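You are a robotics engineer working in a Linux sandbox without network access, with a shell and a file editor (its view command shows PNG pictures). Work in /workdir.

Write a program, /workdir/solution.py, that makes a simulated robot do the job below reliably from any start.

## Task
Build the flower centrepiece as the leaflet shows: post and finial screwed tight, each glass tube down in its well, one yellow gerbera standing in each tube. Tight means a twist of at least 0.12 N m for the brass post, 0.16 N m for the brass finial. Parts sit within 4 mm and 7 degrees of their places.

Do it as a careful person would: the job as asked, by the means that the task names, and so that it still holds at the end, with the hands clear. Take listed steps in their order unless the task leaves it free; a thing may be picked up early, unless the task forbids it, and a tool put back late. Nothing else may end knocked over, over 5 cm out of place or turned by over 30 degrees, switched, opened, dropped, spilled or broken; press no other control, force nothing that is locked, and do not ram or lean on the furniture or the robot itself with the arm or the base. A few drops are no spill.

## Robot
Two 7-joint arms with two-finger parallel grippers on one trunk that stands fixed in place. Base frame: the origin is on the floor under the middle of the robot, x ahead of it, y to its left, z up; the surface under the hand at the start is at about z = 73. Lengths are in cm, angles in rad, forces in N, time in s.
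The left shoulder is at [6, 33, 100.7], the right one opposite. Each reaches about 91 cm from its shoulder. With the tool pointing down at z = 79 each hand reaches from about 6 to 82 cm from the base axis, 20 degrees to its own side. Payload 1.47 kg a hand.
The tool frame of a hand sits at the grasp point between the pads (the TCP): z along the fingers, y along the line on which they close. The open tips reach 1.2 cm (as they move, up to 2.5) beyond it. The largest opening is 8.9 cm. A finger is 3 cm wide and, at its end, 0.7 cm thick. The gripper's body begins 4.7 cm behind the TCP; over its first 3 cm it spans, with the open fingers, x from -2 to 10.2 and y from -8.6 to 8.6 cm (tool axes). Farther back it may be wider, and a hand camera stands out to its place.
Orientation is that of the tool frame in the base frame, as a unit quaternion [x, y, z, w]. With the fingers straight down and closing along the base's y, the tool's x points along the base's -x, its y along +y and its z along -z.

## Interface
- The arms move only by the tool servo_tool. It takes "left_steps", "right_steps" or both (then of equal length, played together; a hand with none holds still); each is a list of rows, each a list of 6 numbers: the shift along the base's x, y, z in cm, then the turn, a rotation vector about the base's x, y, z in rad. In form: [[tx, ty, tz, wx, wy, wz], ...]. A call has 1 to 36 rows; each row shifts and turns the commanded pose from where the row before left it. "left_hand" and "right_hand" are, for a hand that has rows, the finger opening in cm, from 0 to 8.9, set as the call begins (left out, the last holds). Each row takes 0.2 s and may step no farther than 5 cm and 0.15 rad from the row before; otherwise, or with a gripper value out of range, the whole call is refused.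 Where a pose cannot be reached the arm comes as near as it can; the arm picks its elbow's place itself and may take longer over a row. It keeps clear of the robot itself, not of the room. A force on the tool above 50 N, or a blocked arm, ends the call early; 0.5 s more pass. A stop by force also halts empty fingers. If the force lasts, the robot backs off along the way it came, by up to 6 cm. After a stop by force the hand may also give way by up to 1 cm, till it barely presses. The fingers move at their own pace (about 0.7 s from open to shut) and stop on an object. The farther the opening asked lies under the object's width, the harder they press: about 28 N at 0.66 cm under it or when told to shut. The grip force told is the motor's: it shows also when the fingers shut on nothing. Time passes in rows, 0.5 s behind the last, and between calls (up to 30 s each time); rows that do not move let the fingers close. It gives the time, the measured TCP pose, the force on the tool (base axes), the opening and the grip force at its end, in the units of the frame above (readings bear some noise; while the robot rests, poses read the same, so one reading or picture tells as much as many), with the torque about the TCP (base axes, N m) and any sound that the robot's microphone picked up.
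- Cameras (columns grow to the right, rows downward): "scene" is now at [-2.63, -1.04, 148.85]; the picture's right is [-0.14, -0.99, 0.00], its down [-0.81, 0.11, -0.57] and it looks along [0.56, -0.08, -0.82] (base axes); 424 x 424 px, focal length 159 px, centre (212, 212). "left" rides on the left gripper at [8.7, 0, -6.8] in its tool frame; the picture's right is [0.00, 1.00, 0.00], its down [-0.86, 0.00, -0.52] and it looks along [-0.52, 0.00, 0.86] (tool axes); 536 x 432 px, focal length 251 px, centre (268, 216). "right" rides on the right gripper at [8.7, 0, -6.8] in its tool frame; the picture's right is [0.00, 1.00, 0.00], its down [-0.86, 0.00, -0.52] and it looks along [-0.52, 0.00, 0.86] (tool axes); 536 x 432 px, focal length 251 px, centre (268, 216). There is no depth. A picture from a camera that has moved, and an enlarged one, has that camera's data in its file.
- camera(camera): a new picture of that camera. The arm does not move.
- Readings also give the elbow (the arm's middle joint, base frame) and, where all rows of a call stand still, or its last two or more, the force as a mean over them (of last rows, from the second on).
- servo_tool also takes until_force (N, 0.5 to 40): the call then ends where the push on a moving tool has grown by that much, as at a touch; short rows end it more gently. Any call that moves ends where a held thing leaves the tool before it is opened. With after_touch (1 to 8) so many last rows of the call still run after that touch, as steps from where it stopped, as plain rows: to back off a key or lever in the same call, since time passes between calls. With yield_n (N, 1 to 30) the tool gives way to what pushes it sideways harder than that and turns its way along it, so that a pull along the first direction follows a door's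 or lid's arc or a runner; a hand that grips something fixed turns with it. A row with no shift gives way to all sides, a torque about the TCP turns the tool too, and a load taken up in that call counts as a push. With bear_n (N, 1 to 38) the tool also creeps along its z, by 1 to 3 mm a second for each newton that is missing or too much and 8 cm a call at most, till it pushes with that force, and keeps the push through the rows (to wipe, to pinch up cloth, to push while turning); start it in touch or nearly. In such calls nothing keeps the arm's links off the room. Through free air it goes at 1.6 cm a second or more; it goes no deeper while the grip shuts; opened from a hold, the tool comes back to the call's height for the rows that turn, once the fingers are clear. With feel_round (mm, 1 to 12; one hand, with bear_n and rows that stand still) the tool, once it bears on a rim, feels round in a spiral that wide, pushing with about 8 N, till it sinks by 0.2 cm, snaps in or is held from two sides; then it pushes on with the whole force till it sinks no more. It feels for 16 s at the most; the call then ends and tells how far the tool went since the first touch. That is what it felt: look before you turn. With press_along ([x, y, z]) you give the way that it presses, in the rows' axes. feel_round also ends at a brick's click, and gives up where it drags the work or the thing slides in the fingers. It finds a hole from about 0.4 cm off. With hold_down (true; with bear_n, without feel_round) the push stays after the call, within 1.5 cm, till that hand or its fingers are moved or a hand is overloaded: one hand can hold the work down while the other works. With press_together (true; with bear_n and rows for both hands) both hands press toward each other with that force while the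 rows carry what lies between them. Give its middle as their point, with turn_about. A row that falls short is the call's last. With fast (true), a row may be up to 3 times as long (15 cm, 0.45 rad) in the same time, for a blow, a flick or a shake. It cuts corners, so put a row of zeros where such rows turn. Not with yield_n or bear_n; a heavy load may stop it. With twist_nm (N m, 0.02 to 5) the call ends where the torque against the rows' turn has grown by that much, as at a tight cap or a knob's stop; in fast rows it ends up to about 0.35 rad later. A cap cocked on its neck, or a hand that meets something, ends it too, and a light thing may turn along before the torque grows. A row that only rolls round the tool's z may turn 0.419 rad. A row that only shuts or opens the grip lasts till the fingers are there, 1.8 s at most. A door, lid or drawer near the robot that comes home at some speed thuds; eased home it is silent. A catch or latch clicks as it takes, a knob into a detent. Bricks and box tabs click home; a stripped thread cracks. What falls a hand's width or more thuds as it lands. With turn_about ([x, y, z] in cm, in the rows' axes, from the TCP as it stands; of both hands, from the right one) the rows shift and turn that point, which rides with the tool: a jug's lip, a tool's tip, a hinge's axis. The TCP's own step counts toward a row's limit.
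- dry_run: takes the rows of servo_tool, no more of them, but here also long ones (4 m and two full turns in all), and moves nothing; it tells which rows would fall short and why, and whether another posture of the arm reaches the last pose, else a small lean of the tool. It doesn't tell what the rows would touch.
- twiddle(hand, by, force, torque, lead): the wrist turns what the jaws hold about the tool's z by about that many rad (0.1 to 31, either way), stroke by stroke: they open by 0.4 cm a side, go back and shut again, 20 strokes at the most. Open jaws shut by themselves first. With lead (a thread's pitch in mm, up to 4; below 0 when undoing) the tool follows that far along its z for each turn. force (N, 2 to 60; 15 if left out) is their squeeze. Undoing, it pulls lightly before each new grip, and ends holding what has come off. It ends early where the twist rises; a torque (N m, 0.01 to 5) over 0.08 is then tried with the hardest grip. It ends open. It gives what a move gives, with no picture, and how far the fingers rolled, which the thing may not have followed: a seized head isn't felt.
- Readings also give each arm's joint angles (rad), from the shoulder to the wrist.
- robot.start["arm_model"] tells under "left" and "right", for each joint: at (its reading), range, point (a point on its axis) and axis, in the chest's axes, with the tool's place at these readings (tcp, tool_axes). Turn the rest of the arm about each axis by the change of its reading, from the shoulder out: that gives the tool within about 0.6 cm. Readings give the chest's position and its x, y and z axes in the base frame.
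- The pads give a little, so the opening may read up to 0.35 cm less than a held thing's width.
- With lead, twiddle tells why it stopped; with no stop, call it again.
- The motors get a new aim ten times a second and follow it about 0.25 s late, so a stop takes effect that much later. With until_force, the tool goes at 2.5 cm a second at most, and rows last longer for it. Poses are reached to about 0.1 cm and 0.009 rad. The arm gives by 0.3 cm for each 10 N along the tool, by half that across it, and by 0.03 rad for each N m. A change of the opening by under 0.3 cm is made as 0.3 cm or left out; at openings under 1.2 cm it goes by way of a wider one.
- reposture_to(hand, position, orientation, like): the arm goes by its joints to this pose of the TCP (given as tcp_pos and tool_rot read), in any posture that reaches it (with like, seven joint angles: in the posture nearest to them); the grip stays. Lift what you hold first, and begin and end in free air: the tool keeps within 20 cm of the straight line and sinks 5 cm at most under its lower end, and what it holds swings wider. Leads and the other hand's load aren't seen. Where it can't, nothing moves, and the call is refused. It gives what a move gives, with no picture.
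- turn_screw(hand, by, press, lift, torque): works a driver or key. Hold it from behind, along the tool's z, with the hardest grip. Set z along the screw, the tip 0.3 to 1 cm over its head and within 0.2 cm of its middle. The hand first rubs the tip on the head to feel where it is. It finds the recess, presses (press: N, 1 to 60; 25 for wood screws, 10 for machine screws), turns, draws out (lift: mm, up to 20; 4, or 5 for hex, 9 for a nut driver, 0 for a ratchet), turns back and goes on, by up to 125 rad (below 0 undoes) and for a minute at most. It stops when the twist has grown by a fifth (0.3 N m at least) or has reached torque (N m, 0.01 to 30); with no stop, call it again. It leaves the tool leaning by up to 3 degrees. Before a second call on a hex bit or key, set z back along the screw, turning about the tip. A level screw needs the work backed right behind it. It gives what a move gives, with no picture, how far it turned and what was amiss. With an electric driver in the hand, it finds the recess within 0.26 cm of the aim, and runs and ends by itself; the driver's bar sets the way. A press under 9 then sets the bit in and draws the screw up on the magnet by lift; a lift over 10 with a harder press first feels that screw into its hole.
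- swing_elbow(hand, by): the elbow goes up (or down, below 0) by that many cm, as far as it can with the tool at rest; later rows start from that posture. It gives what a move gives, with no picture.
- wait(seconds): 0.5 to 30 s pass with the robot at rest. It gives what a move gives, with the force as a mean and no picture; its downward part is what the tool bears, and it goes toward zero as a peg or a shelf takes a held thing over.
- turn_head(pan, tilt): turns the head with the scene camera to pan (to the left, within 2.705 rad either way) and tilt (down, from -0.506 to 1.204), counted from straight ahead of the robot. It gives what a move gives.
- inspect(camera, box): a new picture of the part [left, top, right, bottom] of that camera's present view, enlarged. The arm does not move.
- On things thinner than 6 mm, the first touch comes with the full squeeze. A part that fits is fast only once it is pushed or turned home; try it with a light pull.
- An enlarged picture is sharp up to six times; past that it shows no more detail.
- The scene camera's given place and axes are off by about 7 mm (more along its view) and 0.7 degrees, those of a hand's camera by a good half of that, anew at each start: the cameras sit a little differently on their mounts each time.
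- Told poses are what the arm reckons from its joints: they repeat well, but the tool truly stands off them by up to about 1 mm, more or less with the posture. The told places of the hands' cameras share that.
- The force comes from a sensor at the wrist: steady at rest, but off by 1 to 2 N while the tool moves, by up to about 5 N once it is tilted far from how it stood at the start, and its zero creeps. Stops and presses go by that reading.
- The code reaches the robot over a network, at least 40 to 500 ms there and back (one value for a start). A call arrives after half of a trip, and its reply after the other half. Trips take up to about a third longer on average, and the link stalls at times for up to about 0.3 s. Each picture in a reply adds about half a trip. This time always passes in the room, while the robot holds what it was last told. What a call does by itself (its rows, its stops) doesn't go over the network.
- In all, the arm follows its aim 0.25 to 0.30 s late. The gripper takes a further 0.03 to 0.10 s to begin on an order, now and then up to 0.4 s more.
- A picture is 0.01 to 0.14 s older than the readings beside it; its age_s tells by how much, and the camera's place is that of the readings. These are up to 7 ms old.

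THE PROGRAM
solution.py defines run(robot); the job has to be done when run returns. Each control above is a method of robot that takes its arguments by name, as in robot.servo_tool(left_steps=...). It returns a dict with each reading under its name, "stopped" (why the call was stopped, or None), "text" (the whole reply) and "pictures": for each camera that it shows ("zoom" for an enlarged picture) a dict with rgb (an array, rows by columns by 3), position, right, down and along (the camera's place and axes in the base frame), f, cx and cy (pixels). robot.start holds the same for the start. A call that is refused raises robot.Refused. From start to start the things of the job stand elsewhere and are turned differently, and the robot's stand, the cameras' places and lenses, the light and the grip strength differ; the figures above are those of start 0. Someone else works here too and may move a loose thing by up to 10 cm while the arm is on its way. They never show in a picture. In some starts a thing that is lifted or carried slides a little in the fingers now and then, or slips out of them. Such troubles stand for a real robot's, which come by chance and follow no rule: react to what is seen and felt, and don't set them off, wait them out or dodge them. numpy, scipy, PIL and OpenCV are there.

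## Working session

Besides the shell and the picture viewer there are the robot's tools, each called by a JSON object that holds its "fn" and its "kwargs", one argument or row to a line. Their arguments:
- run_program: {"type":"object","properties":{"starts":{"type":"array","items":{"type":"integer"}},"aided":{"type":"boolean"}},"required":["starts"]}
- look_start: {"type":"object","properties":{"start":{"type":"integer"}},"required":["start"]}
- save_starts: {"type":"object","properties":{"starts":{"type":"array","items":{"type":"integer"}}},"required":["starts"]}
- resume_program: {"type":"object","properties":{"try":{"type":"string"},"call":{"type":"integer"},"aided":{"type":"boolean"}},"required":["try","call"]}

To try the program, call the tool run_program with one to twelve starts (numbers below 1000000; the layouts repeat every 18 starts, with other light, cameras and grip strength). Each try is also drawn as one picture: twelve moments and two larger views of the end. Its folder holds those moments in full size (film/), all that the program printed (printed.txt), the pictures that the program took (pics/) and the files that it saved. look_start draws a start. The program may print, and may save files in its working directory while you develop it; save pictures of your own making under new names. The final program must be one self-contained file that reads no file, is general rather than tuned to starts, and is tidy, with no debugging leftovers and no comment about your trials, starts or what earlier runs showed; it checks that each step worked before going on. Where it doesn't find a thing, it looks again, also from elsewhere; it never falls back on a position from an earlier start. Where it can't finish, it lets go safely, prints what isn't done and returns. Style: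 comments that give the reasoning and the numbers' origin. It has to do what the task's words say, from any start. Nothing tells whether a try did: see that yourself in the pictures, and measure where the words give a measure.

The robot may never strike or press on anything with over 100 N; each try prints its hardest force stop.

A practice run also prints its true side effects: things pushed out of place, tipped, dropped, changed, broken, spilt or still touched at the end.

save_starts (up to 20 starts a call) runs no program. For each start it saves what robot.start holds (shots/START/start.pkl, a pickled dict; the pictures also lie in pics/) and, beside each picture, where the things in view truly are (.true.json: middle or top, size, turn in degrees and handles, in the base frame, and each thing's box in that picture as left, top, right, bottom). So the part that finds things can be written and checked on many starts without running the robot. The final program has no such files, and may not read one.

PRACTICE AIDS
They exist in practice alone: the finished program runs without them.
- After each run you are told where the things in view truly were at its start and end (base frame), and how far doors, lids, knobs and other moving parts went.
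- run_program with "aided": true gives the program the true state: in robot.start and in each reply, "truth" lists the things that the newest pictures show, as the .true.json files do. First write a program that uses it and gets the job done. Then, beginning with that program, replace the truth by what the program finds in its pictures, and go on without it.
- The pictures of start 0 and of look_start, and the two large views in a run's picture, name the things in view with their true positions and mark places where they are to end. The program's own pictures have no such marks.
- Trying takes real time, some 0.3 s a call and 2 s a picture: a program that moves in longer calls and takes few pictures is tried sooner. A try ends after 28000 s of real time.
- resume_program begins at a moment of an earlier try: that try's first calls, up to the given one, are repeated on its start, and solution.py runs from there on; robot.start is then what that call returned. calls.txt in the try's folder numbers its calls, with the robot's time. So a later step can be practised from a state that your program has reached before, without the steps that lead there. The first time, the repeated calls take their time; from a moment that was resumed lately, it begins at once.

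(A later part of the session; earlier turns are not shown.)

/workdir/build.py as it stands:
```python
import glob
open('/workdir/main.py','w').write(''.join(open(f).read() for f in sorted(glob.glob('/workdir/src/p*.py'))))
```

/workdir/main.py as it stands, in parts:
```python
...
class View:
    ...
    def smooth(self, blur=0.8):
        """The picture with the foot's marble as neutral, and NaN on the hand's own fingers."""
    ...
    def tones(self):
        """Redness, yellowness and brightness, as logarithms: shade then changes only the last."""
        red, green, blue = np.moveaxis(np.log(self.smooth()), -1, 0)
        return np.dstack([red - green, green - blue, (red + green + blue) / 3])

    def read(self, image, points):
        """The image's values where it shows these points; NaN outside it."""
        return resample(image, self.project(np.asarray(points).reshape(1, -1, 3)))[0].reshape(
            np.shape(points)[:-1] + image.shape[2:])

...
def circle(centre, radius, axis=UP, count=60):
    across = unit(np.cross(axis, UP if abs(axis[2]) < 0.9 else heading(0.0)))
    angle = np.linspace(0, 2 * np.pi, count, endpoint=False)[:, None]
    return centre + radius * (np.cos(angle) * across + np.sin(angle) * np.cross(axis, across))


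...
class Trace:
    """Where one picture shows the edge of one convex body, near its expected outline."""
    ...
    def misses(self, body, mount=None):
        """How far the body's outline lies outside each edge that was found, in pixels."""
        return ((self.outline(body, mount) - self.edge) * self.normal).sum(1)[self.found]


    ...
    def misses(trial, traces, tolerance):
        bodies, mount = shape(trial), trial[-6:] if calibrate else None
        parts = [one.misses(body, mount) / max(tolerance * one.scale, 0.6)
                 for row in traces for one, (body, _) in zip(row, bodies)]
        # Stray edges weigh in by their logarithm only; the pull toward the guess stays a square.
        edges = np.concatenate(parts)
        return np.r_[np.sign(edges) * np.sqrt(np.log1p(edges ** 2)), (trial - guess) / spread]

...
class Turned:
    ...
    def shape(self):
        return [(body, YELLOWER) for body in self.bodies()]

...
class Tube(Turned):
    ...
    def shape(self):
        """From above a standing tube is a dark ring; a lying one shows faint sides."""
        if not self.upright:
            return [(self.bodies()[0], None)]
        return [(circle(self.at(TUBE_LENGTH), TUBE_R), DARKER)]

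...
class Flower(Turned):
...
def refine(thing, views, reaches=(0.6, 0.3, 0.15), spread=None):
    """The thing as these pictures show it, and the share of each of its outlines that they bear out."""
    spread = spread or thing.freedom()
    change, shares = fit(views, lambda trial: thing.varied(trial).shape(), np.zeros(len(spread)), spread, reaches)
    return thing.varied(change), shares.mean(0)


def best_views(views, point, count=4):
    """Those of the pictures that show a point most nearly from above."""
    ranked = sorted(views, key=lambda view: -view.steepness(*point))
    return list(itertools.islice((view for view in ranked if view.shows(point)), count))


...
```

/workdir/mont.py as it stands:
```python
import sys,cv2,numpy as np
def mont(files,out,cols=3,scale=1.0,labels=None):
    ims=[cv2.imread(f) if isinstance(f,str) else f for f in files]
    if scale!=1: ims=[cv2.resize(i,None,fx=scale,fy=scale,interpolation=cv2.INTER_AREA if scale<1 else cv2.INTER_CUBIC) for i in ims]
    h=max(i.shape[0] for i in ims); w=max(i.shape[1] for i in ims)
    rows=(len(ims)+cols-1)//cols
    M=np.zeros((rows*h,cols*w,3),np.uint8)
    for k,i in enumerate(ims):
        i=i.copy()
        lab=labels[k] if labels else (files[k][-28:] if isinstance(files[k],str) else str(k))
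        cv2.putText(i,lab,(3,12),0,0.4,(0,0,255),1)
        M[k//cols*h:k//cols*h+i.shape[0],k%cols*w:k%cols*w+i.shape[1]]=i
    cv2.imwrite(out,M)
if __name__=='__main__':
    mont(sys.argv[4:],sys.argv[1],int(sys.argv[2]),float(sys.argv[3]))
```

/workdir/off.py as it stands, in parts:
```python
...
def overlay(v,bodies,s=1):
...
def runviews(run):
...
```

```bash
cd /workdir && cat src/p8*; cat off.py; cat drops.py; cat lg.sh sm.sh sub.py
```

```text
# Twists in N m, as the wrist feels them.  The post's thread stiffens to about 0.21 and then meets a stop.
# It must go right onto that stop, or the finial would turn it on, and the holder's rings with it.
# The finial gets nearly twice the task's least.
FIRST_TWIST, POST_TWIST, FINIAL_TWIST = 0.06, 0.27, 0.3
LEAST_TWIST = {"post": 0.12, "finial": 0.16}
TWIST_NOISE = 0.04
PITCH = 1.0  # mm; both threads
# How far a part slides onto its stud before the thread begins.
POST_SLIDE, FINIAL_SLIDE = 0.9, 0.4
ATTEMPTS, MOST_SETBACKS = 5, 20  # in a row, and in all


class Job(Worker):
    """The leaflet's steps."""

    surveyed = checked = False

    def upright_places(self, load, base, axis=UP):
        return [(abs(yaw) / 200, tipped(load.standing(base, yaw), base, axis), None)
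                for yaw in np.arange(-120.0, 121.0, 15.0)]

    def seat(self, places, mouth):
        """Lower the right hand's load into its place, which it begins to enter at the mouth's height."""
        arm = self.right
        self.travel(arm, places(arm.load), legs=2)
        self.see_foot(arm)
        pose = arm.nearest(places(arm.load))
        placed = arm.load.at(pose)
        arm.go(shifted(pose, (mouth + 1.2 - placed.base[2]) * placed.axis), step=2.0)
        arm.settle()
        # A light touch stops at a chamfer, a steady push takes it past, and feeling round finds a missed hole.
        push = {"bear_n": 7.0, "press_along": [0.0, 0.0, -1.0]}
        for aid in (None, push, dict(push, feel_round=3.0), push):
            if aid:
                reply = arm.servo([[0] * 6] * 5, **aid)
                arm.rebase()
                note("feel", len(aid), reply["stopped"], (arm.tcp - pose[:3]).round(2), arm.force)
            if not aid or arm.tcp[2] - pose[2] > 0.25:
                touched = arm.move(shifted(arm.pose, (pose[2] - 0.6 - arm.pose[2]) * placed.axis), 0.4, until_force=4.0)
                arm.rest()
                note("seat", bool(touched), (arm.tcp - pose[:3]).round(2), arm.force)
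            arm.check_load()
            if arm.tcp[2] - pose[2] < 0.25:
                break
        # A part that has slid in the fingers bears early.  It is safe to let go once it is well past the mouth.
        if not touched or not -0.3 < arm.tcp[2] - pose[2] < 0.7 * (mouth - placed.base[2]):
            raise Setback(f"the {placed.name} does not go into its place")
        self.let_go(arm)

    def put_on(self, kind, places, mouth):
        self.fetch(self.right, kind, places)
        self.seat(places, mouth)
        self.scene.stacked += 1
        if kind is Holder:
            self.scene.foot.twist = 0.0
        self.right.rise(6.0)

    def put_post(self):
        def places(load):
            return self.upright_places(load, at_height(self.scene.foot.base, FOOT_STUD_TOP - POST_SLIDE))

        self.put_on(Post, places, FOOT_STUD_TOP)

    def put_holder(self):
        def places(load):
            foot = self.scene.foot
            aligned = foot.angle - load.thing.angle + load.taken_at[3] + 72.0 * np.arange(5)
            return [(abs(wrap(yaw)) / 200, load.standing(at_height(foot.base, POST_TOP), yaw), None) for yaw in aligned]

        self.put_on(Holder, places, FOOT_TOP + POST_LENGTH)
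        self.align_holder()

    def put_finial(self):
        def places(load):
            return self.upright_places(load, at_height(self.scene.foot.base, FOOT_TOP + POST_LENGTH - FINIAL_SLIDE))

        self.put_on(Finial, places, FOOT_TOP + POST_LENGTH)

    def come_onto(self, part, tips):
        """Bring the open fingers down round a part of the stack, with their tips at this height."""
        arm, scene = self.right, self.scene
        opening = opening_for(part)

        def goals():
            point = at_height(scene.foot.base, tips + tip_length(2 * part.radius))
            return [(abs(yaw) / 100, pose_at(point, yaw), None) for yaw in (0.0, 30.0, -30.0, 60.0, -60.0)]

        self.travel(arm, goals(), opening, legs=2)
        self.see_foot(arm)
        goal = arm.nearest(goals())
        arm.go(shifted(goal, 5.5 * UP), opening=opening)
        arm.go(shifted(goal, 0.8 * UP), until_force=6.0)
        arm.settle()
        arm.go(goal, step=0.4, until_force=6.0)

    def lift_off(self, part):
        self.right.grip(opening_for(part))
        self.right.rise(6.0)

    def twiddle(self, by, twist):
        """Turn what is between the right fingers by so many rad; returns whether the twist was reached first."""
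        arm = self.right
        reply = arm.update(self.robot.twiddle(hand=arm.side, by=by, torque=twist, lead=float(np.copysign(PITCH, by))))
        arm.rebase()
        note("twiddle", by, twist, reply["stopped"], reply.get("fingers rolled"), arm.pose.round(2))
        return "rose to the torque" in (reply["stopped"] or "")

    def run_down(self, part):
        """Run a part down its thread, some 25 to 40 rad, till it begins to bind."""
        if not any(self.twiddle(31.0, FIRST_TWIST) for _ in range(4)):
            self.lift_off(part)
            raise Setback(f"the {part.name} does not take on its thread")

    def wrench(self, part, twist):
        """Turn a part on with the hardest grip, in small steps, feeling the twist at rest after each."""
        arm = self.right
        if not arm.chain.follow(arm.joints, between(arm.pose, turned_by(arm.pose, -60.0), 1.0)):
            arm.go(turned_by(arm.pose, 70.0), opening=opening_for(part))
        arm.rest()
        zero, felt = arm.torque[2], []
        if abs(arm.grip(0.0) - 2 * part.radius) > 0.45:
            self.lift_off(part)
            raise Setback(f"the {part.name} is not between the fingers")
        # The thread binds within 45 degrees.  A weak grip slips before the full twist, which does no harm.
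        while len(felt) < 18 and sum(one > twist for one in felt) < 2:
            arm.go(turned_by(arm.pose, -3.0))
            arm.rest()
            felt.append(arm.torque[2] - zero)
        note("wrench", np.round(felt, 2), arm.force)
        self.lift_off(part)
        return sorted(felt)[-2] > LEAST_TWIST[part.name] + TWIST_NOISE

    def tighten_post(self):
        for _ in range(3):
            self.come_onto(Post, FOOT_TOP + 3.0)
            self.run_down(Post)
            if self.wrench(Post, POST_TWIST):
                self.scene.fast = 1
                return
        raise Setback("the post does not come tight")

    def align_holder(self):
        """Turn the loose holder till its rings are over the wells."""
        arm = self.right
        for _ in range(3):
            if abs(self.look_at_holder()) < 1.0:
                return
            self.come_onto(Holder, POST_TOP + RING_HEIGHT + 0.2)
            arm.grip(0.0)
            arm.go(turned_by(arm.pose, -self.scene.foot.twist))
            self.scene.foot.twist = 0.0
            self.lift_off(Holder)

    def tighten_finial(self):
        # The rings are checked while the finial barely binds: undoing it once it is tight would undo the post.
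        for last in (False, False, False, True):
            self.come_onto(Finial, HUB_TOP + 1.1)
            self.run_down(Finial)
            self.lift_off(Finial)
            aligned = abs(self.look_at_holder()) < 1.6
            self.come_onto(Finial, HUB_TOP + 0.7)
            if not aligned and not last:
                self.twiddle(-1.5, FINIAL_TWIST)
                self.lift_off(Finial)
                self.align_holder()
            elif self.wrench(Finial, FINIAL_TWIST):
                self.scene.fast = 3
                self.look_at_holder()
                return
        raise Setback("the finial does not come tight")

    def look_at_holder(self):
        """Measure the foot and the holder on it from above; returns how far the rings are turned from the wells."""
        foot = self.scene.foot
        view = self.look(self.right, at_height(foot.base, POST_TOP), FOOT_R + 0.5)
        # The holder may have turned by more than a fit can follow: first find its dark spokes.
        brightness, hub = view.tones()[..., 2].copy(), at_height(foot.base, POST_TOP + RING_HEIGHT)
        foot.twist = min(np.arange(-36.0, 36.0, 4.0), key=lambda twist: np.nanmean(
            view.read(brightness, np.linspace(hub, five_places(hub, foot.angle + twist), 12)[4:8])))
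        self.see_foot(self.right, view)
        return self.scene.foot.twist

    def put_tube(self):
        arm, scene = self.right, self.scene
        well = min(set(range(5)) - scene.tubes)

        def places(load):
            tube = scene.foot.tube(well)
            return self.upright_places(load, tube.base, tube.axis)

        self.fetch(arm, Tube, places)
        self.seat(places, POST_TOP + RING_HEIGHT)
        scene.tubes.add(well)
        arm.rise(6.0)
        self.see_tube(well, arm.photo(*scene.foot.tube(well).sight()))
        if well not in scene.tubes:
            raise Setback("the tube is not seen down in its well")

    def watch(self):
        """Put the right camera where it sees the left hand's work from the side."""
        target = at_height(self.scene.foot.base, TUBE_TOP + 8.0)
        goals = [(abs(yaw + 125) / 40 + abs(lean + 20) / 30, viewpoint(target, 34.0, yaw, lean), None)
                 for yaw in (-125.0, -110.0, -140.0, -95.0) for lean in (-20.0, -10.0, 0.0)]
        if not any(alike(pose, self.right.pose) for _, pose, _ in goals):
            self.home(self.left)
            self.travel(self.right, goals, OPEN)

    def flower_places(self, load, wells):
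        """Poses with the stem upright and as deep in a tube as the fingers allow."""
        goals, obstacles = [], self.obstacles(self.left)
        for rank, well in enumerate(wells):
            flower = self.scene.foot.flower(well)
            for way in np.arange(-95.0, 16.0, 5.0):  # of the fingers; these keep the hand side on to the right camera
                pose = load.standing(flower.base, way + load.grip.turn)
                pose = shifted(pose, max(TUBE_TOP + 0.42 - hand_corners(pose, 0.0)[:16, 2].min(), 0.0) * UP)
                leant = tipped(pose, flower.base, flower.axis)
                if all(hand_room(shifted(leant, -back * fingers(leant)), load.grip.opening, obstacles) > 0.2
                       for back in (0.0, 3.0, 6.5)):
                    goals.append((3.0 * rank + abs(way + 40) / 80, pose, well))
        return goals

    def see_stem(self):
        """Measure how the flower sits in the left hand, from the side."""
        load, pose = self.left.load, self.left.measured()
        axes = tool_axes(*pose[3:])

        def held(change):
            axis = Rotation.from_rotvec([0.0, change[2], 0.0]).apply(load.axis)
            return load.base + load.grip.height * (load.axis - axis) + [change[0], 0.0, change[1]], axis

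        def shape(change):
            base, axis = held(change)
            return Flower(pose[:3] + axes @ base, axes @ axis).shape(load.grip.height - 3.0)

        view = self.right.photo(load.at(pose).at(5.0), 8.0)
        change, shares = fit([view], shape, np.zeros(3), [1.0, 0.6, 0.15], (2.0, 1.0, 0.5, 0.25, 0.15))
        note("stem", change.round(3), shares.round(2))
        if shares.mean() < 0.45:
            raise Setback("the stem is not to be seen under the left hand")
        load.base, load.axis = held(change)

    def put_flower(self):
        arm, scene = self.left, self.scene
        self.watch()
        self.see_foot(self.right)
        # The farthest tube comes first, so that the hand never reaches past a standing flower.
        wells = sorted(scene.tubes - scene.flowers, key=lambda well: -apart(scene.foot.tube(well).base, arm.shoulder))
        self.fetch(arm, Flower, lambda load: self.flower_places(load, wells[:1]))
        _, well = self.travel(arm, self.flower_places(arm.load, wells), legs=2)
        arm.settle()
        self.see_stem()
        pose = arm.nearest(self.flower_places(arm.load, [well]))
        above = TUBE_TOP + 1.5 - arm.load.at(pose).base[2]
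        arm.go(shifted(pose, (arm.pose[2] - pose[2]) * UP))
        arm.go(shifted(pose, above * UP), step=2.0)
        arm.settle()
        stopped = arm.move(pose, step=0.5, until_force=4.0)
        note("plant", stopped, (arm.tcp - pose[:3]).round(2), pose.round(1), arm.force)
        arm.check_load()
        if arm.tcp[2] - pose[2] > 2.5:
            raise Setback("the stem does not go into its tube")
        flower = scene.foot.flower(well)
        arm.move(arm.unwrapped(tipped(arm.pose, flower.base, flower.axis)), step=0.2, until_force=3.0)
        self.let_go(arm)
        scene.flowers.add(well)
        arm.go(shifted(arm.pose, -6.5 * fingers(arm.pose)), step=1.0)
        self.home(arm)
        if not has_flower(scene.foot.tube(well), [self.right.photo(flower.at(HEAD_AT), 6.0)]):
            raise Setback("the flower is not seen standing in its tube")

    def last_look(self):
        foot = self.scene.foot
        self.home(self.left)
        view = self.look(self.right, at_height(foot.base, WELL_BOTTOM + HEAD_AT), 11.0)
        if not all(has_flower(foot.tube(well), [view]) for well in range(5)):
            raise Setback("a tube has no flower standing in it")
        self.checked = True

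    def clear_hands(self):
        """Put back what the hands hold and move them out of the way."""
        for arm in (self.left, self.right):
            arm.rest()
            arm.rebase()
            if arm.load and arm.holds():
                self.set_down(arm, [(0.0, arm.load.taken_at, None)])
            arm.load = None
            self.home(arm)

    def to_do(self):
        """The names and the methods of the steps that are left, in the leaflet's order."""
        scene = self.scene
        steps = [(scene.stacked < 1, "post on the foot", self.put_post),
                 (scene.fast < 1, "post tight", self.tighten_post),
                 (scene.stacked < 2, "holder on the post", self.put_holder),
                 (scene.stacked < 3, "finial on the post", self.put_finial),
                 (scene.fast < 3, "finial tight", self.tighten_finial)]
        steps += [(len(scene.tubes) < count, f"tube {count}", self.put_tube) for count in range(1, 6)]
        steps += [(len(scene.flowers) < count, f"flower {count}", self.put_flower) for count in range(1, 6)]
        steps += [(not self.checked, "last look", self.last_look)]
        return [(name, step) for left, name, step in steps if left]

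    def build(self):
        in_a_row = setbacks = 0
        while self.to_do() and in_a_row < ATTEMPTS and setbacks < MOST_SETBACKS:
            try:
                if not self.surveyed:
                    self.clear_hands()
                    self.survey()
                    self.surveyed = True
                name, step = self.to_do()[0]
                note("STEP", name)
                step()
                in_a_row = 0
            except (Setback, self.robot.Refused) as setback:
                print(f"Setback: {setback}.")
                in_a_row, setbacks, self.surveyed = in_a_row + 1, setbacks + 1, False
        self.clear_hands()
        left = [name for name, _ in self.to_do()]
        print(f"Not done: {', '.join(left)}." if left else "The centrepiece is built.")


def note(*words):
    pass


def run(robot):
    Job(robot).build()
import pickle,glob,sys,time,os
os.system('python3 /workdir/build.py')
from main import *
from mont import mont
np.set_printoptions(precision=3,suppress=True,linewidth=220)
class FA:
    def __init__(s,side): s.side=side; s.mount=np.zeros(6); s.white=np.ones(3,np.float32)
def mkview(d,A):
    v=View.__new__(View); v.__dict__.update(d); v.arm=A[d['side']]; return v
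def load(n,cal=True):
    f=sorted(glob.glob(f'/workdir/runs/*_start{n}/survey.pkl'))[-1]; D=pickle.load(open(f,'rb'))
    A={s:FA(s) for s in('left','right')}
    if cal and os.path.exists(f'/workdir/cal/{n}.pkl'):
        for s,(m,w) in pickle.load(open(f'/workdir/cal/{n}.pkl','rb')).items(): A[s].mount=m; A[s].white=w
    V=[mkview(d,A) for d in D['views']]
    T={}
    for t in D['truth']:
        k=[k for k in('foot','holder','glass','gerbera','post','finial','stand','rest') if k in t['name']]
        if k and not any(np.linalg.norm(np.array(t['centre'])-u['centre'])<.5 for u in T.get(k[0],[])): T.setdefault(k[0],[]).append(t)
    return V,T,A
def starts(): return sorted({int(f.split('_start')[1].split('/')[0]) for f in glob.glob('/workdir/runs/*/survey.pkl')})
def top(img):
    img=np.nan_to_num(np.asarray(img,float))[::-1,::-1]
    if img.ndim==2: img=np.repeat(img[...,None],3,2)
    return np.clip(img,0,255).astype('u1')[:,:,::-1].copy()
def overlay(v,bodies,s=1):
    im=cv2.resize(v.rgb[:,:,::-1].copy(),None,fx=s,fy=s,interpolation=cv2.INTER_CUBIC)
    sm=v.rgb.astype('f')
    for b,c in bodies:
        t=Trace(v,sm,b,c,.2)
        for u,w in t.outline(b):
            u,w=int(round((u+.5)*s-.5)),int(round((w+.5)*s-.5))
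            if 0<=u<im.shape[1] and 0<=w<im.shape[0]: im[w,u]=(0,0,255)
    return im
def runviews(run):
    d=sorted(glob.glob(f'/workdir/runs/{run}' if run[-1]=='/' else f'/workdir/runs/{run}*/'))[-1]; D=pickle.load(open(d+'views.pkl','rb'))
    A={s:FA(s) for s in('left','right')}
    for s,(m,w) in D['cal'].items(): A[s].mount=m; A[s].white=w
    V=[]
    files=[f for f in sorted(glob.glob(d+'pics/*.png'),key=lambda f:int(os.path.basename(f).split('_')[0])) if not os.path.basename(f).startswith('000')]
    if files[-1].endswith('scene.png'): files=files[:-2]
    for m,f in zip(D['views'],files[-len(D['views']):]):
        v=mkview(m,A); v.file=f; V.append(v)
    def get(i):
        v=V[i]
        if not hasattr(v,'rgb'): v.rgb=cv2.imread(v.file)[:,:,::-1].copy()
        return v
    return get,D
def surveys(run):
    """The view index ranges of the surveys of a run: 18 unzoomed pictures in a row."""
    get,D=runviews(run); f=[v['focal'] for v in D['views']]; f0=min(f[:9]); out=[]; i=0
    while i<len(f):
        j=i
        while j<len(f) and f[j]<1.12*f0 and abs(D['views'][j]['pose'][4]-31.1)<0.5 and abs(D['views'][j]['pose'][3]%360)<1 and D['views'][j]['pose'][2]>99 and (j-i)<18: j+=1
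        if j-i>=14: out.append((i,j)); i=j
        else: i+=1
    return get,D,out
"""Dev experiments: drop things on purpose and let the program recover."""
import os,re,numpy as np, main
from main import *
def seed(): 
    m=re.search(r'start(\d+)',os.getcwd()); return int(m[1]) if m else int(abs(hash(os.getcwd()))%1000)
def drop(arm):
    arm.grip(min(arm.gap+1.5,OPEN)); arm.rest(1.0); arm.grip(0.0); arm.check_load()
def loop(kinds):
    def hook(job,spy,note):
        rng=np.random.default_rng(int(spy.start['left_tcp_pos'][0]*1000)+int(spy.start['pictures']['left']['f']*100))
        def build():
            todo=list(kinds); fails=0
            while todo and fails<3:
                try:
                    if not job.surveyed:
                        job.clear_hands(); job.survey(); job.surveyed=True
                    kind=getattr(main,todo[0]); arm=job.right
                    note('STEP',todo[0])
                    keep=job.in_order(kind)
                    lying=[t for t in keep if not t.upright]
                    if kind is Tube and lying:
                        if not (job.stand(arm,lying[0]) or job.lay_open(arm,lying[0])): raise Setback('no room')
                        fails=0; continue
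                    job.fetch(arm,kind,lambda load: job.upright_places(load,at_height(job.scene.foot.base,90.)))
                    todo.pop(0); fails=-1
                    if not todo: job.clear_hands(); break
                    arm.rise(rng.uniform(5,12))
                    arm.go(arm.pose+[0,0,0,0,rng.uniform(0,25),rng.uniform(-10,10)])
                    drop(arm)
                except Setback as e:
                    main.print('Setback',e); job.surveyed=False; fails+=1
        job.build=build
    return hook
def inject(plan):
    """plan: list of (kind name, nth take of that kind, cm of path after which it drops)"""
    def hook(job,spy,note):
        count={}; state=dict(left=None)
        take=job.take
        def take2(arm,thing,*a,**k):
            ok=take(arm,thing,*a,**k)
            if ok:
                count[thing.name]=count.get(thing.name,0)+1
                state['left']=next((d for n,i,d in plan if n==thing.name and i==count[thing.name]),None)
            return ok
        job.take=take2
        go=Arm.go
        def go2(arm,goal,**o):
            if arm.load and state['left'] is not None:
                d=np.linalg.norm(goal[:3]-arm.pose[:3])
                if d>state['left']:
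                    go(arm,arm.pose+(goal-arm.pose)*state['left']/d,**o); state['left']=None; note('DROP',arm.load.thing.name,arm.pose.round(1)); drop(arm)
                state['left']-=d
            go(arm,goal,**o)
        Arm.go=go2
    return hook
#!/bin/bash
# usage: lg.sh run from to
f=/workdir/runs/$1/log.txt
sed -E "s/stopped in row [0-9]+ \((left|right) hand\): the force on the tool changed by as much as was asked; the commanded pose now lies on the row's line, as far along as the tool got/TOUCH/; s/np\.(False_|True_)/\1/g; s/array//g; s/np.float64//g; s/^#([0-9]+) t[0-9]+ /#\1 /; s/ +/ /g" $f | grep -v -E "servo_tool: *(TOUCH)?$" | awk -v a=${2:-0} -v b=${3:-99999} '{n=$1; sub("#","",n); if(n+0>=a && n+0<=b) print}' | cut -c1-${W:-170}
#!/bin/bash
# usage: sm.sh RUNPREFIX : one summary per try
for d in /workdir/runs/$1*/; do echo "== $d $(tail -n1 $d/printed.txt)"; grep -E "PRINT|^END|Error|out of reach" $d/log.txt | sed -E 's/stopped in row [0-9]+ //; s/; the commanded pose.*//; s/ y-?[0-9]+ t/ t/3g; s/ger r[0-9.]+ z82.[56] t/g/g; s/tub r(5.9|6.0|6.1) z79.0 t[01];/T/g' | cut -c1-${W:-220}; done
def sub(p,*pairs):
    p='/workdir/src/'+[f for f in __import__('os').listdir('/workdir/src') if f.startswith(p)][0]
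    s=open(p).read()
    for a,b in pairs:
        if isinstance(a,tuple):
            i=s.index(a[0]); j=s.index(a[1],i); s=s[:i]+b+s[j:]
        else:
            assert s.count(a)==1,(p,a,s.count(a))
            s=s.replace(a,b)
    open(p,'w').write(s)
```

```bash
cd /workdir && ./lg.sh 026_start35 | grep -n -E "see flower|PRINT|grip flower|STEP fl" | head -40; cat > t10.py <<'E'
from off import *
get,D=runviews('026_start35/')
g2,D2=runviews('026_start31/')
ims=[get(i).rgb[:,:,::-1] for i in (73,74,95,116)]+[g2(i).rgb[:,:,::-1] for i in (88,89)]
mont(ims,'view/a.png',3,1.0)
E
python3 t10.py
```

```text
99:#478 v72 STEP flower 1 
101:#484 v74 see flower [54.38 18.59 75.69] [ 0.06 -1. 0.01] [0.96 0.88] TRUE [54.9, 10.4, 75.9] yaw -72.0 tilt 90 z [73.0, 78.7]
102:#484 v74 grip flower [ 11.9 1.6 0. -18. 0. 2.6 0. ] 
103:#488 v75 see flower [54.41 18.58 75.7 ] [ 0.05 -1. 0.01] [0.29 0.19] TRUE [54.9, 10.4, 75.9] yaw -72.0 tilt 90 z [73.0, 78.7]
104:#488 v75 PRINT Setback: the flower is not where it was. 
111:#552 v93 STEP flower 1 
113:#558 v95 see flower [54.38 18.54 75.72] [ 0.06 -1. 0.02] [0.96 0.85] TRUE [54.9, 10.4, 75.9] yaw -72.0 tilt 90 z [73.0, 78.7]
114:#558 v95 grip flower [ 11.9 1.6 0. -18. 0. 2.6 0. ] 
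115:#562 v96 see flower [54.41 18.55 75.73] [ 0.06 -1. 0.02] [0.54 0.17] TRUE [54.9, 10.4, 75.9] yaw -72.0 tilt 90 z [73.0, 78.7]
116:#562 v96 PRINT Setback: the flower is not where it was. 
123:#626 v114 STEP flower 1 
125:#632 v116 see flower [54.4 18.52 75.78] [ 0.05 -1. 0. ] [0.96 0.85] TRUE [54.9, 10.4, 75.9] yaw -72.0 tilt 90 z [73.0, 78.7]
126:#632 v116 grip flower [ 11.9 1.6 0. -18. 0. 2.6 0. ] 
127:#636 v117 see flower [54.44 18.5 75.79] [ 0.05 -1. 0. ] [0.4 0.19] TRUE [54.9, 10.4, 75.9] yaw -72.0 tilt 90 z [73.0, 78.7]
128:#636 v117 PRINT Setback: the flower is not where it was. 
129:#642 v117 PRINT Not done: flower 1, flower 2, flower 3, flower 4, flower 5, last look. 
```

View /workdir/view/a.png

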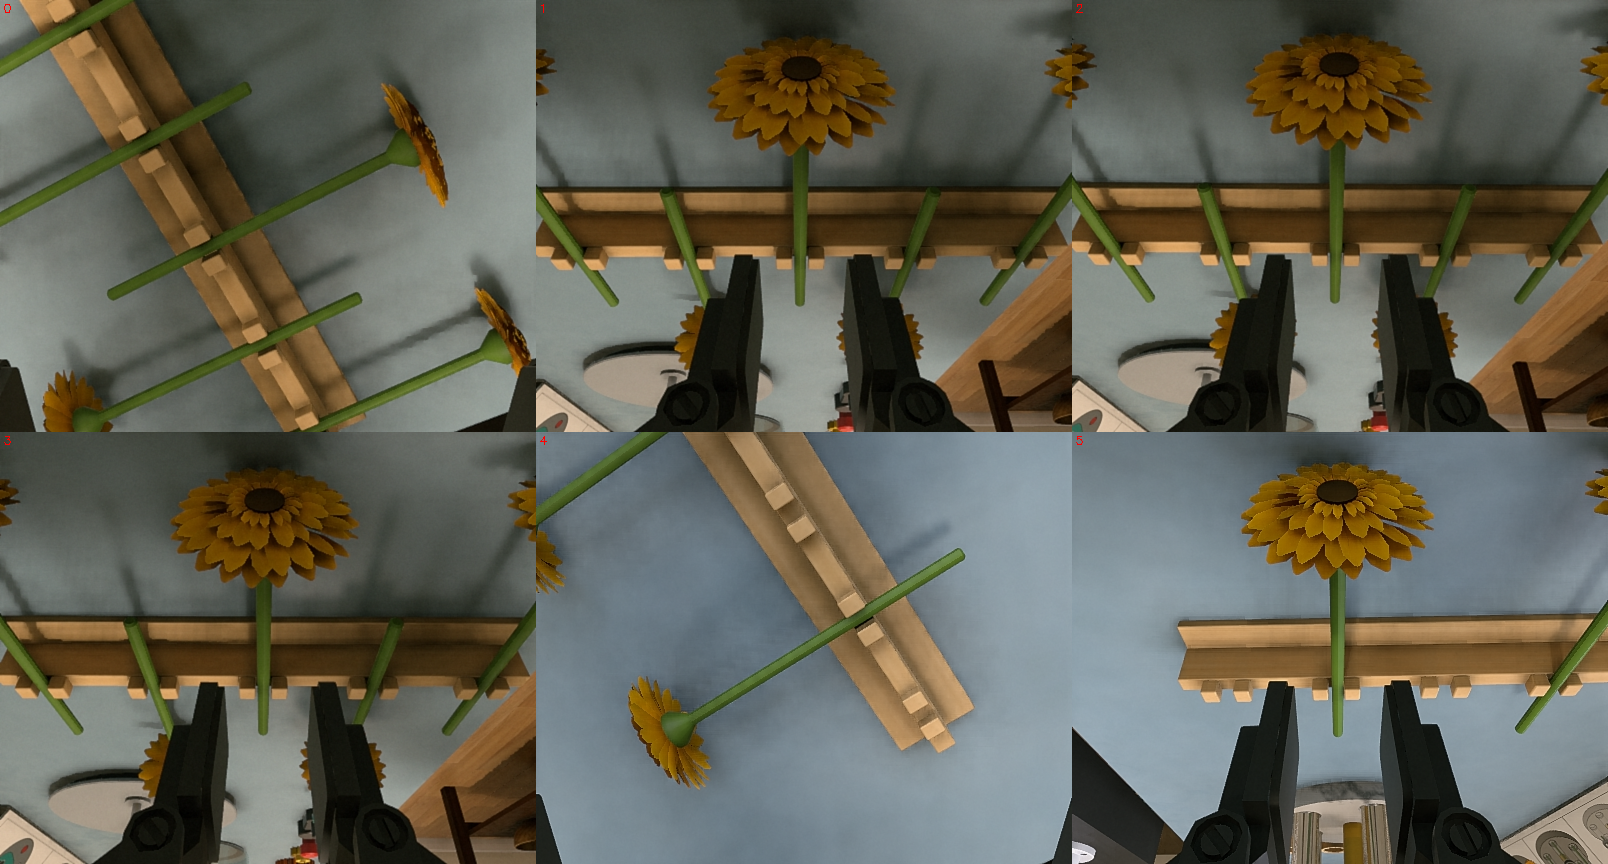

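```bash
cd /workdir && cat > t10.py <<'E'
from off import *
get,D=runviews('026_start35/')
ims=[]
f=Flower([54.38,18.59,75.69],[0.06,-1,0.01])
f=refine(f,[get(73)])[0]
g,sh=refine(f,[get(73),get(74)],(0.8,0.4,0.2,0.12)); print(g.base,g.axis,sh)
print(D['cal'])
for v in (get(73),get(74)):
    im=overlay(v,g.shape(),2); ims.append(im)
    for b,c in g.shape():
        t=Trace(v,v.smooth(),b,c,0.3); print(t.scale,t.visible.sum(),t.found.sum(),t.misses(b).round(1))
h,sh=refine(f,[get(73),get(74)],(0.8,0.4,0.2,0.12),[1,1,0.3,0.3,0.05]); print(h.base,h.axis,sh)
mont(ims,'view/a.png',2,0.8)
E
python3 t10.py
```

```text
[54.407 18.58  75.7  ] [ 0.053 -0.999  0.009] [0.625 0.531]
{'left': (array([-0.196, -0.546, -0.77 , -0.003, -0.002,  0.002]), array([1.15 , 1.011, 0.839], dtype=float32)), 'right': (array([ 0.061, -0.09 , -0.534, -0.004,  0.002, -0.008]), array([1.073, 1.033, 0.895], dtype=float32))}
22.103149487962188 48 47 [-0.2  0.3  0.1  0.2  0.2  0.2  0.3 -0.   0.1  0.  -0.   0.  -0.1 -0.3 -5.2  0.1 -0.2 -0.2 -0.  -0.  -0.1 -0.2 -0.  -0.5  1.1  1.   0.9  0.7  0.8  0.8  0.8  1.1  1.2  0.5  0.7  0.5  0.6  0.4  0.5  0.7  0.6  0.8  0.6
  0.6  0.5  0.7  0.4]
21.34171010060743 48 44 [-1.  -0.  -0.2 -0.1 -0.1 -0.3 -0.1 -0.1 -0.3 -0.  -0.1 -0.1 -0.1 -0.1 -0.   0.2  0.4 -0.  -0.4 -0.5 -0.6 -0.3  0.1  0.5  1.3  1.4  1.2  1.   1.   1.1  1.   1.   1.   0.9  1.   1.   1.   1.1  1.   1.1  0.3 -2.  -0.8
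 -5. ]
21.420355370943582 48 45 [ 5.3  3.5  3.2  3.4  3.   3.   2.7  1.3  1.2  1.   0.7  0.6  2.9  2.7  2.5  2.3  2.3  2.6  2.4  2.4  0.3 -1.5 -1.5 -1.7 -1.7 -2.  -2.  -2.1 -2.1 -2.1 -1.4 -1.1 -1.1 -1.1 -1.  -3.  -2.2 -1.9 -2.3 -2.4 -1.8 -5.5  2.6
 -4.3  5.9]
16.970795379804578 48 44 [ 2.4  2.4  2.4  2.5  2.5  2.5  2.5  2.4  2.4  2.3  2.2  2.   1.5  0.6  0.2 -0.1 -0.9 -1.1 -1.4 -1.6 -1.9 -2.  -1.7 -1.5 -1.6 -1.6 -1.6 -1.6 -1.5 -1.6 -1.6 -1.6 -1.7 -2.2 -2.9 -4.5 -0.1 -1.  -1.3  0.5  1.5  2.   2.4
  2.4]
[54.486 18.45  75.942] [ 0.056 -0.998  0.021] [0.865 0.646]
```

View /workdir/view/a.png

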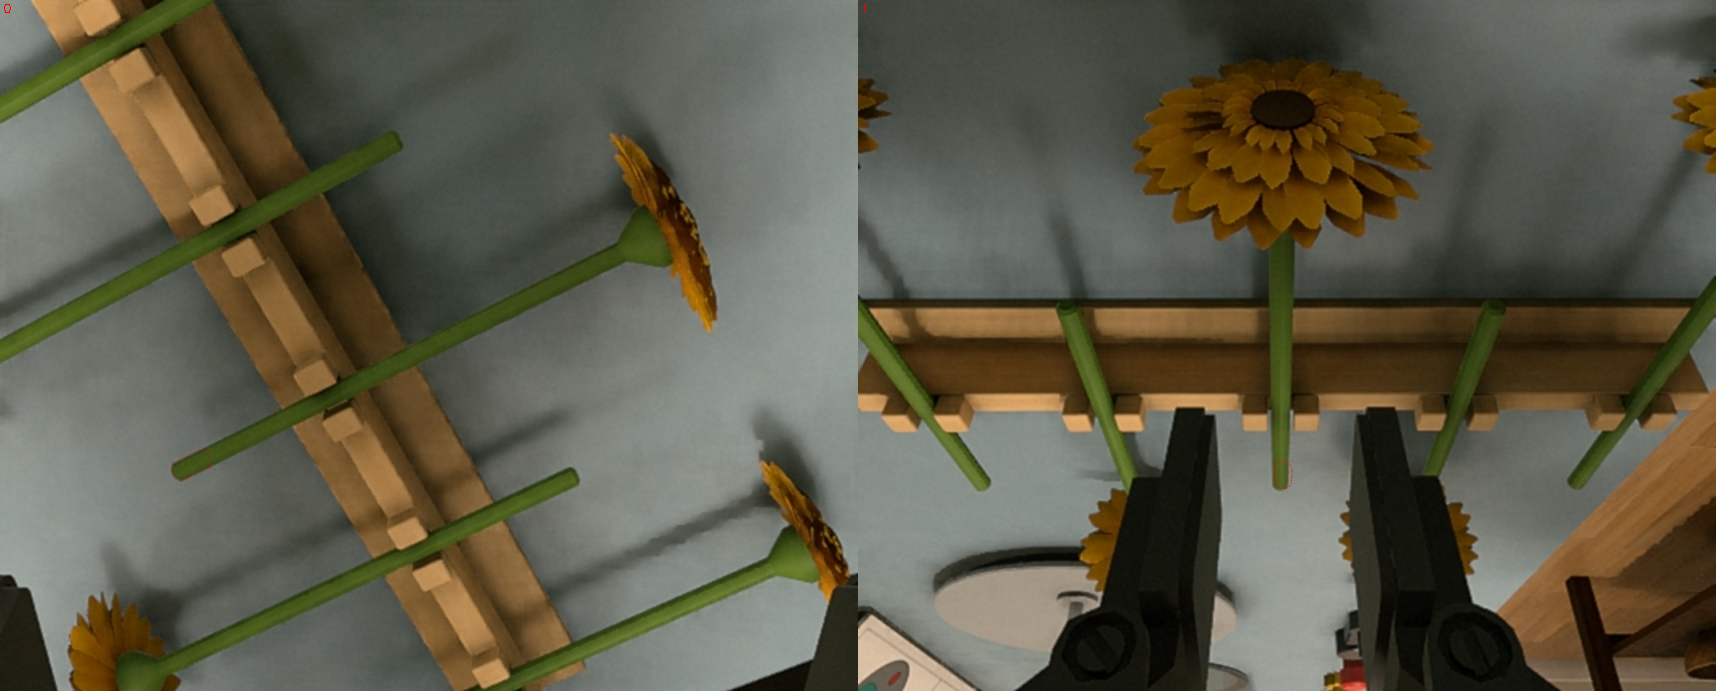

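```bash
cd /workdir && ./lg.sh 026_start28 | grep -n -E "head|PRINT|STEP fl|plant" | head -40
```

```text
117:#585 v85 STEP flower 1 
124:#611 v89 plant None [0.04 0.01 0.26] [ 47. -24.5 86.6 -15. 81.1 0. ] [-0.8 1.2 2.7] est [ 48.64 -24.91 82.81] TRUE [48.6, -24.9, 82.6] yaw -15.0 tilt 0 z [74.4, 90.8]
125:#618 v90 head 180 0.23 (1.1,-6.6 t6)
126:#618 v90 PRINT Setback: the flower is not seen standing in its tube. 
127:#680 v108 head 473 0.06 
128:#680 v108 head 469 0.0 
129:#680 v108 head 540 0.03 
130:#680 v108 head 527 0.43 
131:#680 v108 head 540 0.09 
133:#680 v108 STEP flower 1 
140:#705 v112 plant TOUCH [0.1 0.01 6.18] [ 48.3 -24.8 87. -40. 61.3 0. ] [-0.4 0.2 1.3] est [ 48.62 -24.99 89.2 ] TRUE [48.5, -24.8, 88.8] yaw -68.0 tilt 20 z [79.8, 97.8]
141:#705 v112 PRINT Setback: the stem does not go into its tube. 
144:#775 v130 head 540 0.0 
145:#775 v130 head 531 0.05 
146:#775 v130 head 532 0.07 
147:#775 v130 head 506 0.18 
148:#775 v130 head 528 0.08 
150:#775 v130 STEP flower 1 
157:#802 v134 plant TOUCH [-0.07 -0. 10.03] [ 47.4 -24. 86.6 -35. 75.9 0. ] [-0.3 0.8 0.4] est [ 48.56 -24.97 92.75] TRUE [48.6, -24.9, 92.4] yaw -63.0 tilt 0 z [84.2, 100.6]
158:#802 v134 PRINT Setback: the stem does not go into its tube. 
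161:#814 v134 PRINT Not done: flower 1, flower 2, flower 3, flower 4, flower 5, last look. 
```

```bash
cd /workdir && cat > t10.py <<'E'
from off import *
get,D=runviews('026_start28/')
print(D['cal'],D['table'])
foot=D['scene'].foot
V=[get(i) for i in range(90,108)]
hp=np.array([48.6,-24.9,90.5])
ims=[get(89).rgb[:,:,::-1],get(86).rgb[:,:,::-1]]+[v.rgb[:,:,::-1] for v in best_views(V,hp,3)]+[get(3).rgb[:,:,::-1]]
mont(ims,'view/a.png',3,1.0)
for v in [get(89)]+best_views(V,hp,3):
    disc=np.concatenate([circle(hp,r) for r in (1,1.6,2.2)])
    print(np.nanpercentile(v.read(v.tones(),disc),[10,50,90],axis=0), np.nanpercentile(v.read(v.rgb.astype('f'),disc),[10,50,90],axis=0))
E
python3 t10.py
```

```text
{'left': (array([-0.002, -0.281, -0.015,  0.005, -0.   , -0.004]), array([1.055, 1.021, 0.923], dtype=float32)), 'right': (array([-0.092,  0.306,  1.079,  0.003,  0.005, -0.003]), array([1.045, 1.02 , 0.936], dtype=float32))} [-0.083 -0.087  5.36 ]
[[-0.084 -0.09   4.975]
 [-0.022  0.163  5.49 ]
 [ 0.273  0.672  5.561]] [[214.314 174.     57.953]
 [251.381 252.493 194.527]
 [255.    255.    254.234]]
[[-0.015  0.049  4.644]
 [ 0.051  0.419  5.292]
 [ 0.2    0.694  5.424]] [[134.672  93.797  36.208]
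 [247.059 223.361 124.888]
 [255.    253.199 173.051]]
[[-0.024  0.022  4.678]
 [-0.011  0.261  5.421]
 [ 0.278  0.86   5.515]] [[164.418 108.861  44.442]
 [251.274 246.525 164.446]
 [255.    254.947 208.354]]
[[-0.045 -0.07   5.127]
 [-0.017  0.298  5.423]
 [ 0.114  0.667  5.508]] [[184.012 165.787  74.909]
 [249.984 245.52  166.438]
 [255.    254.895 211.964]]
```

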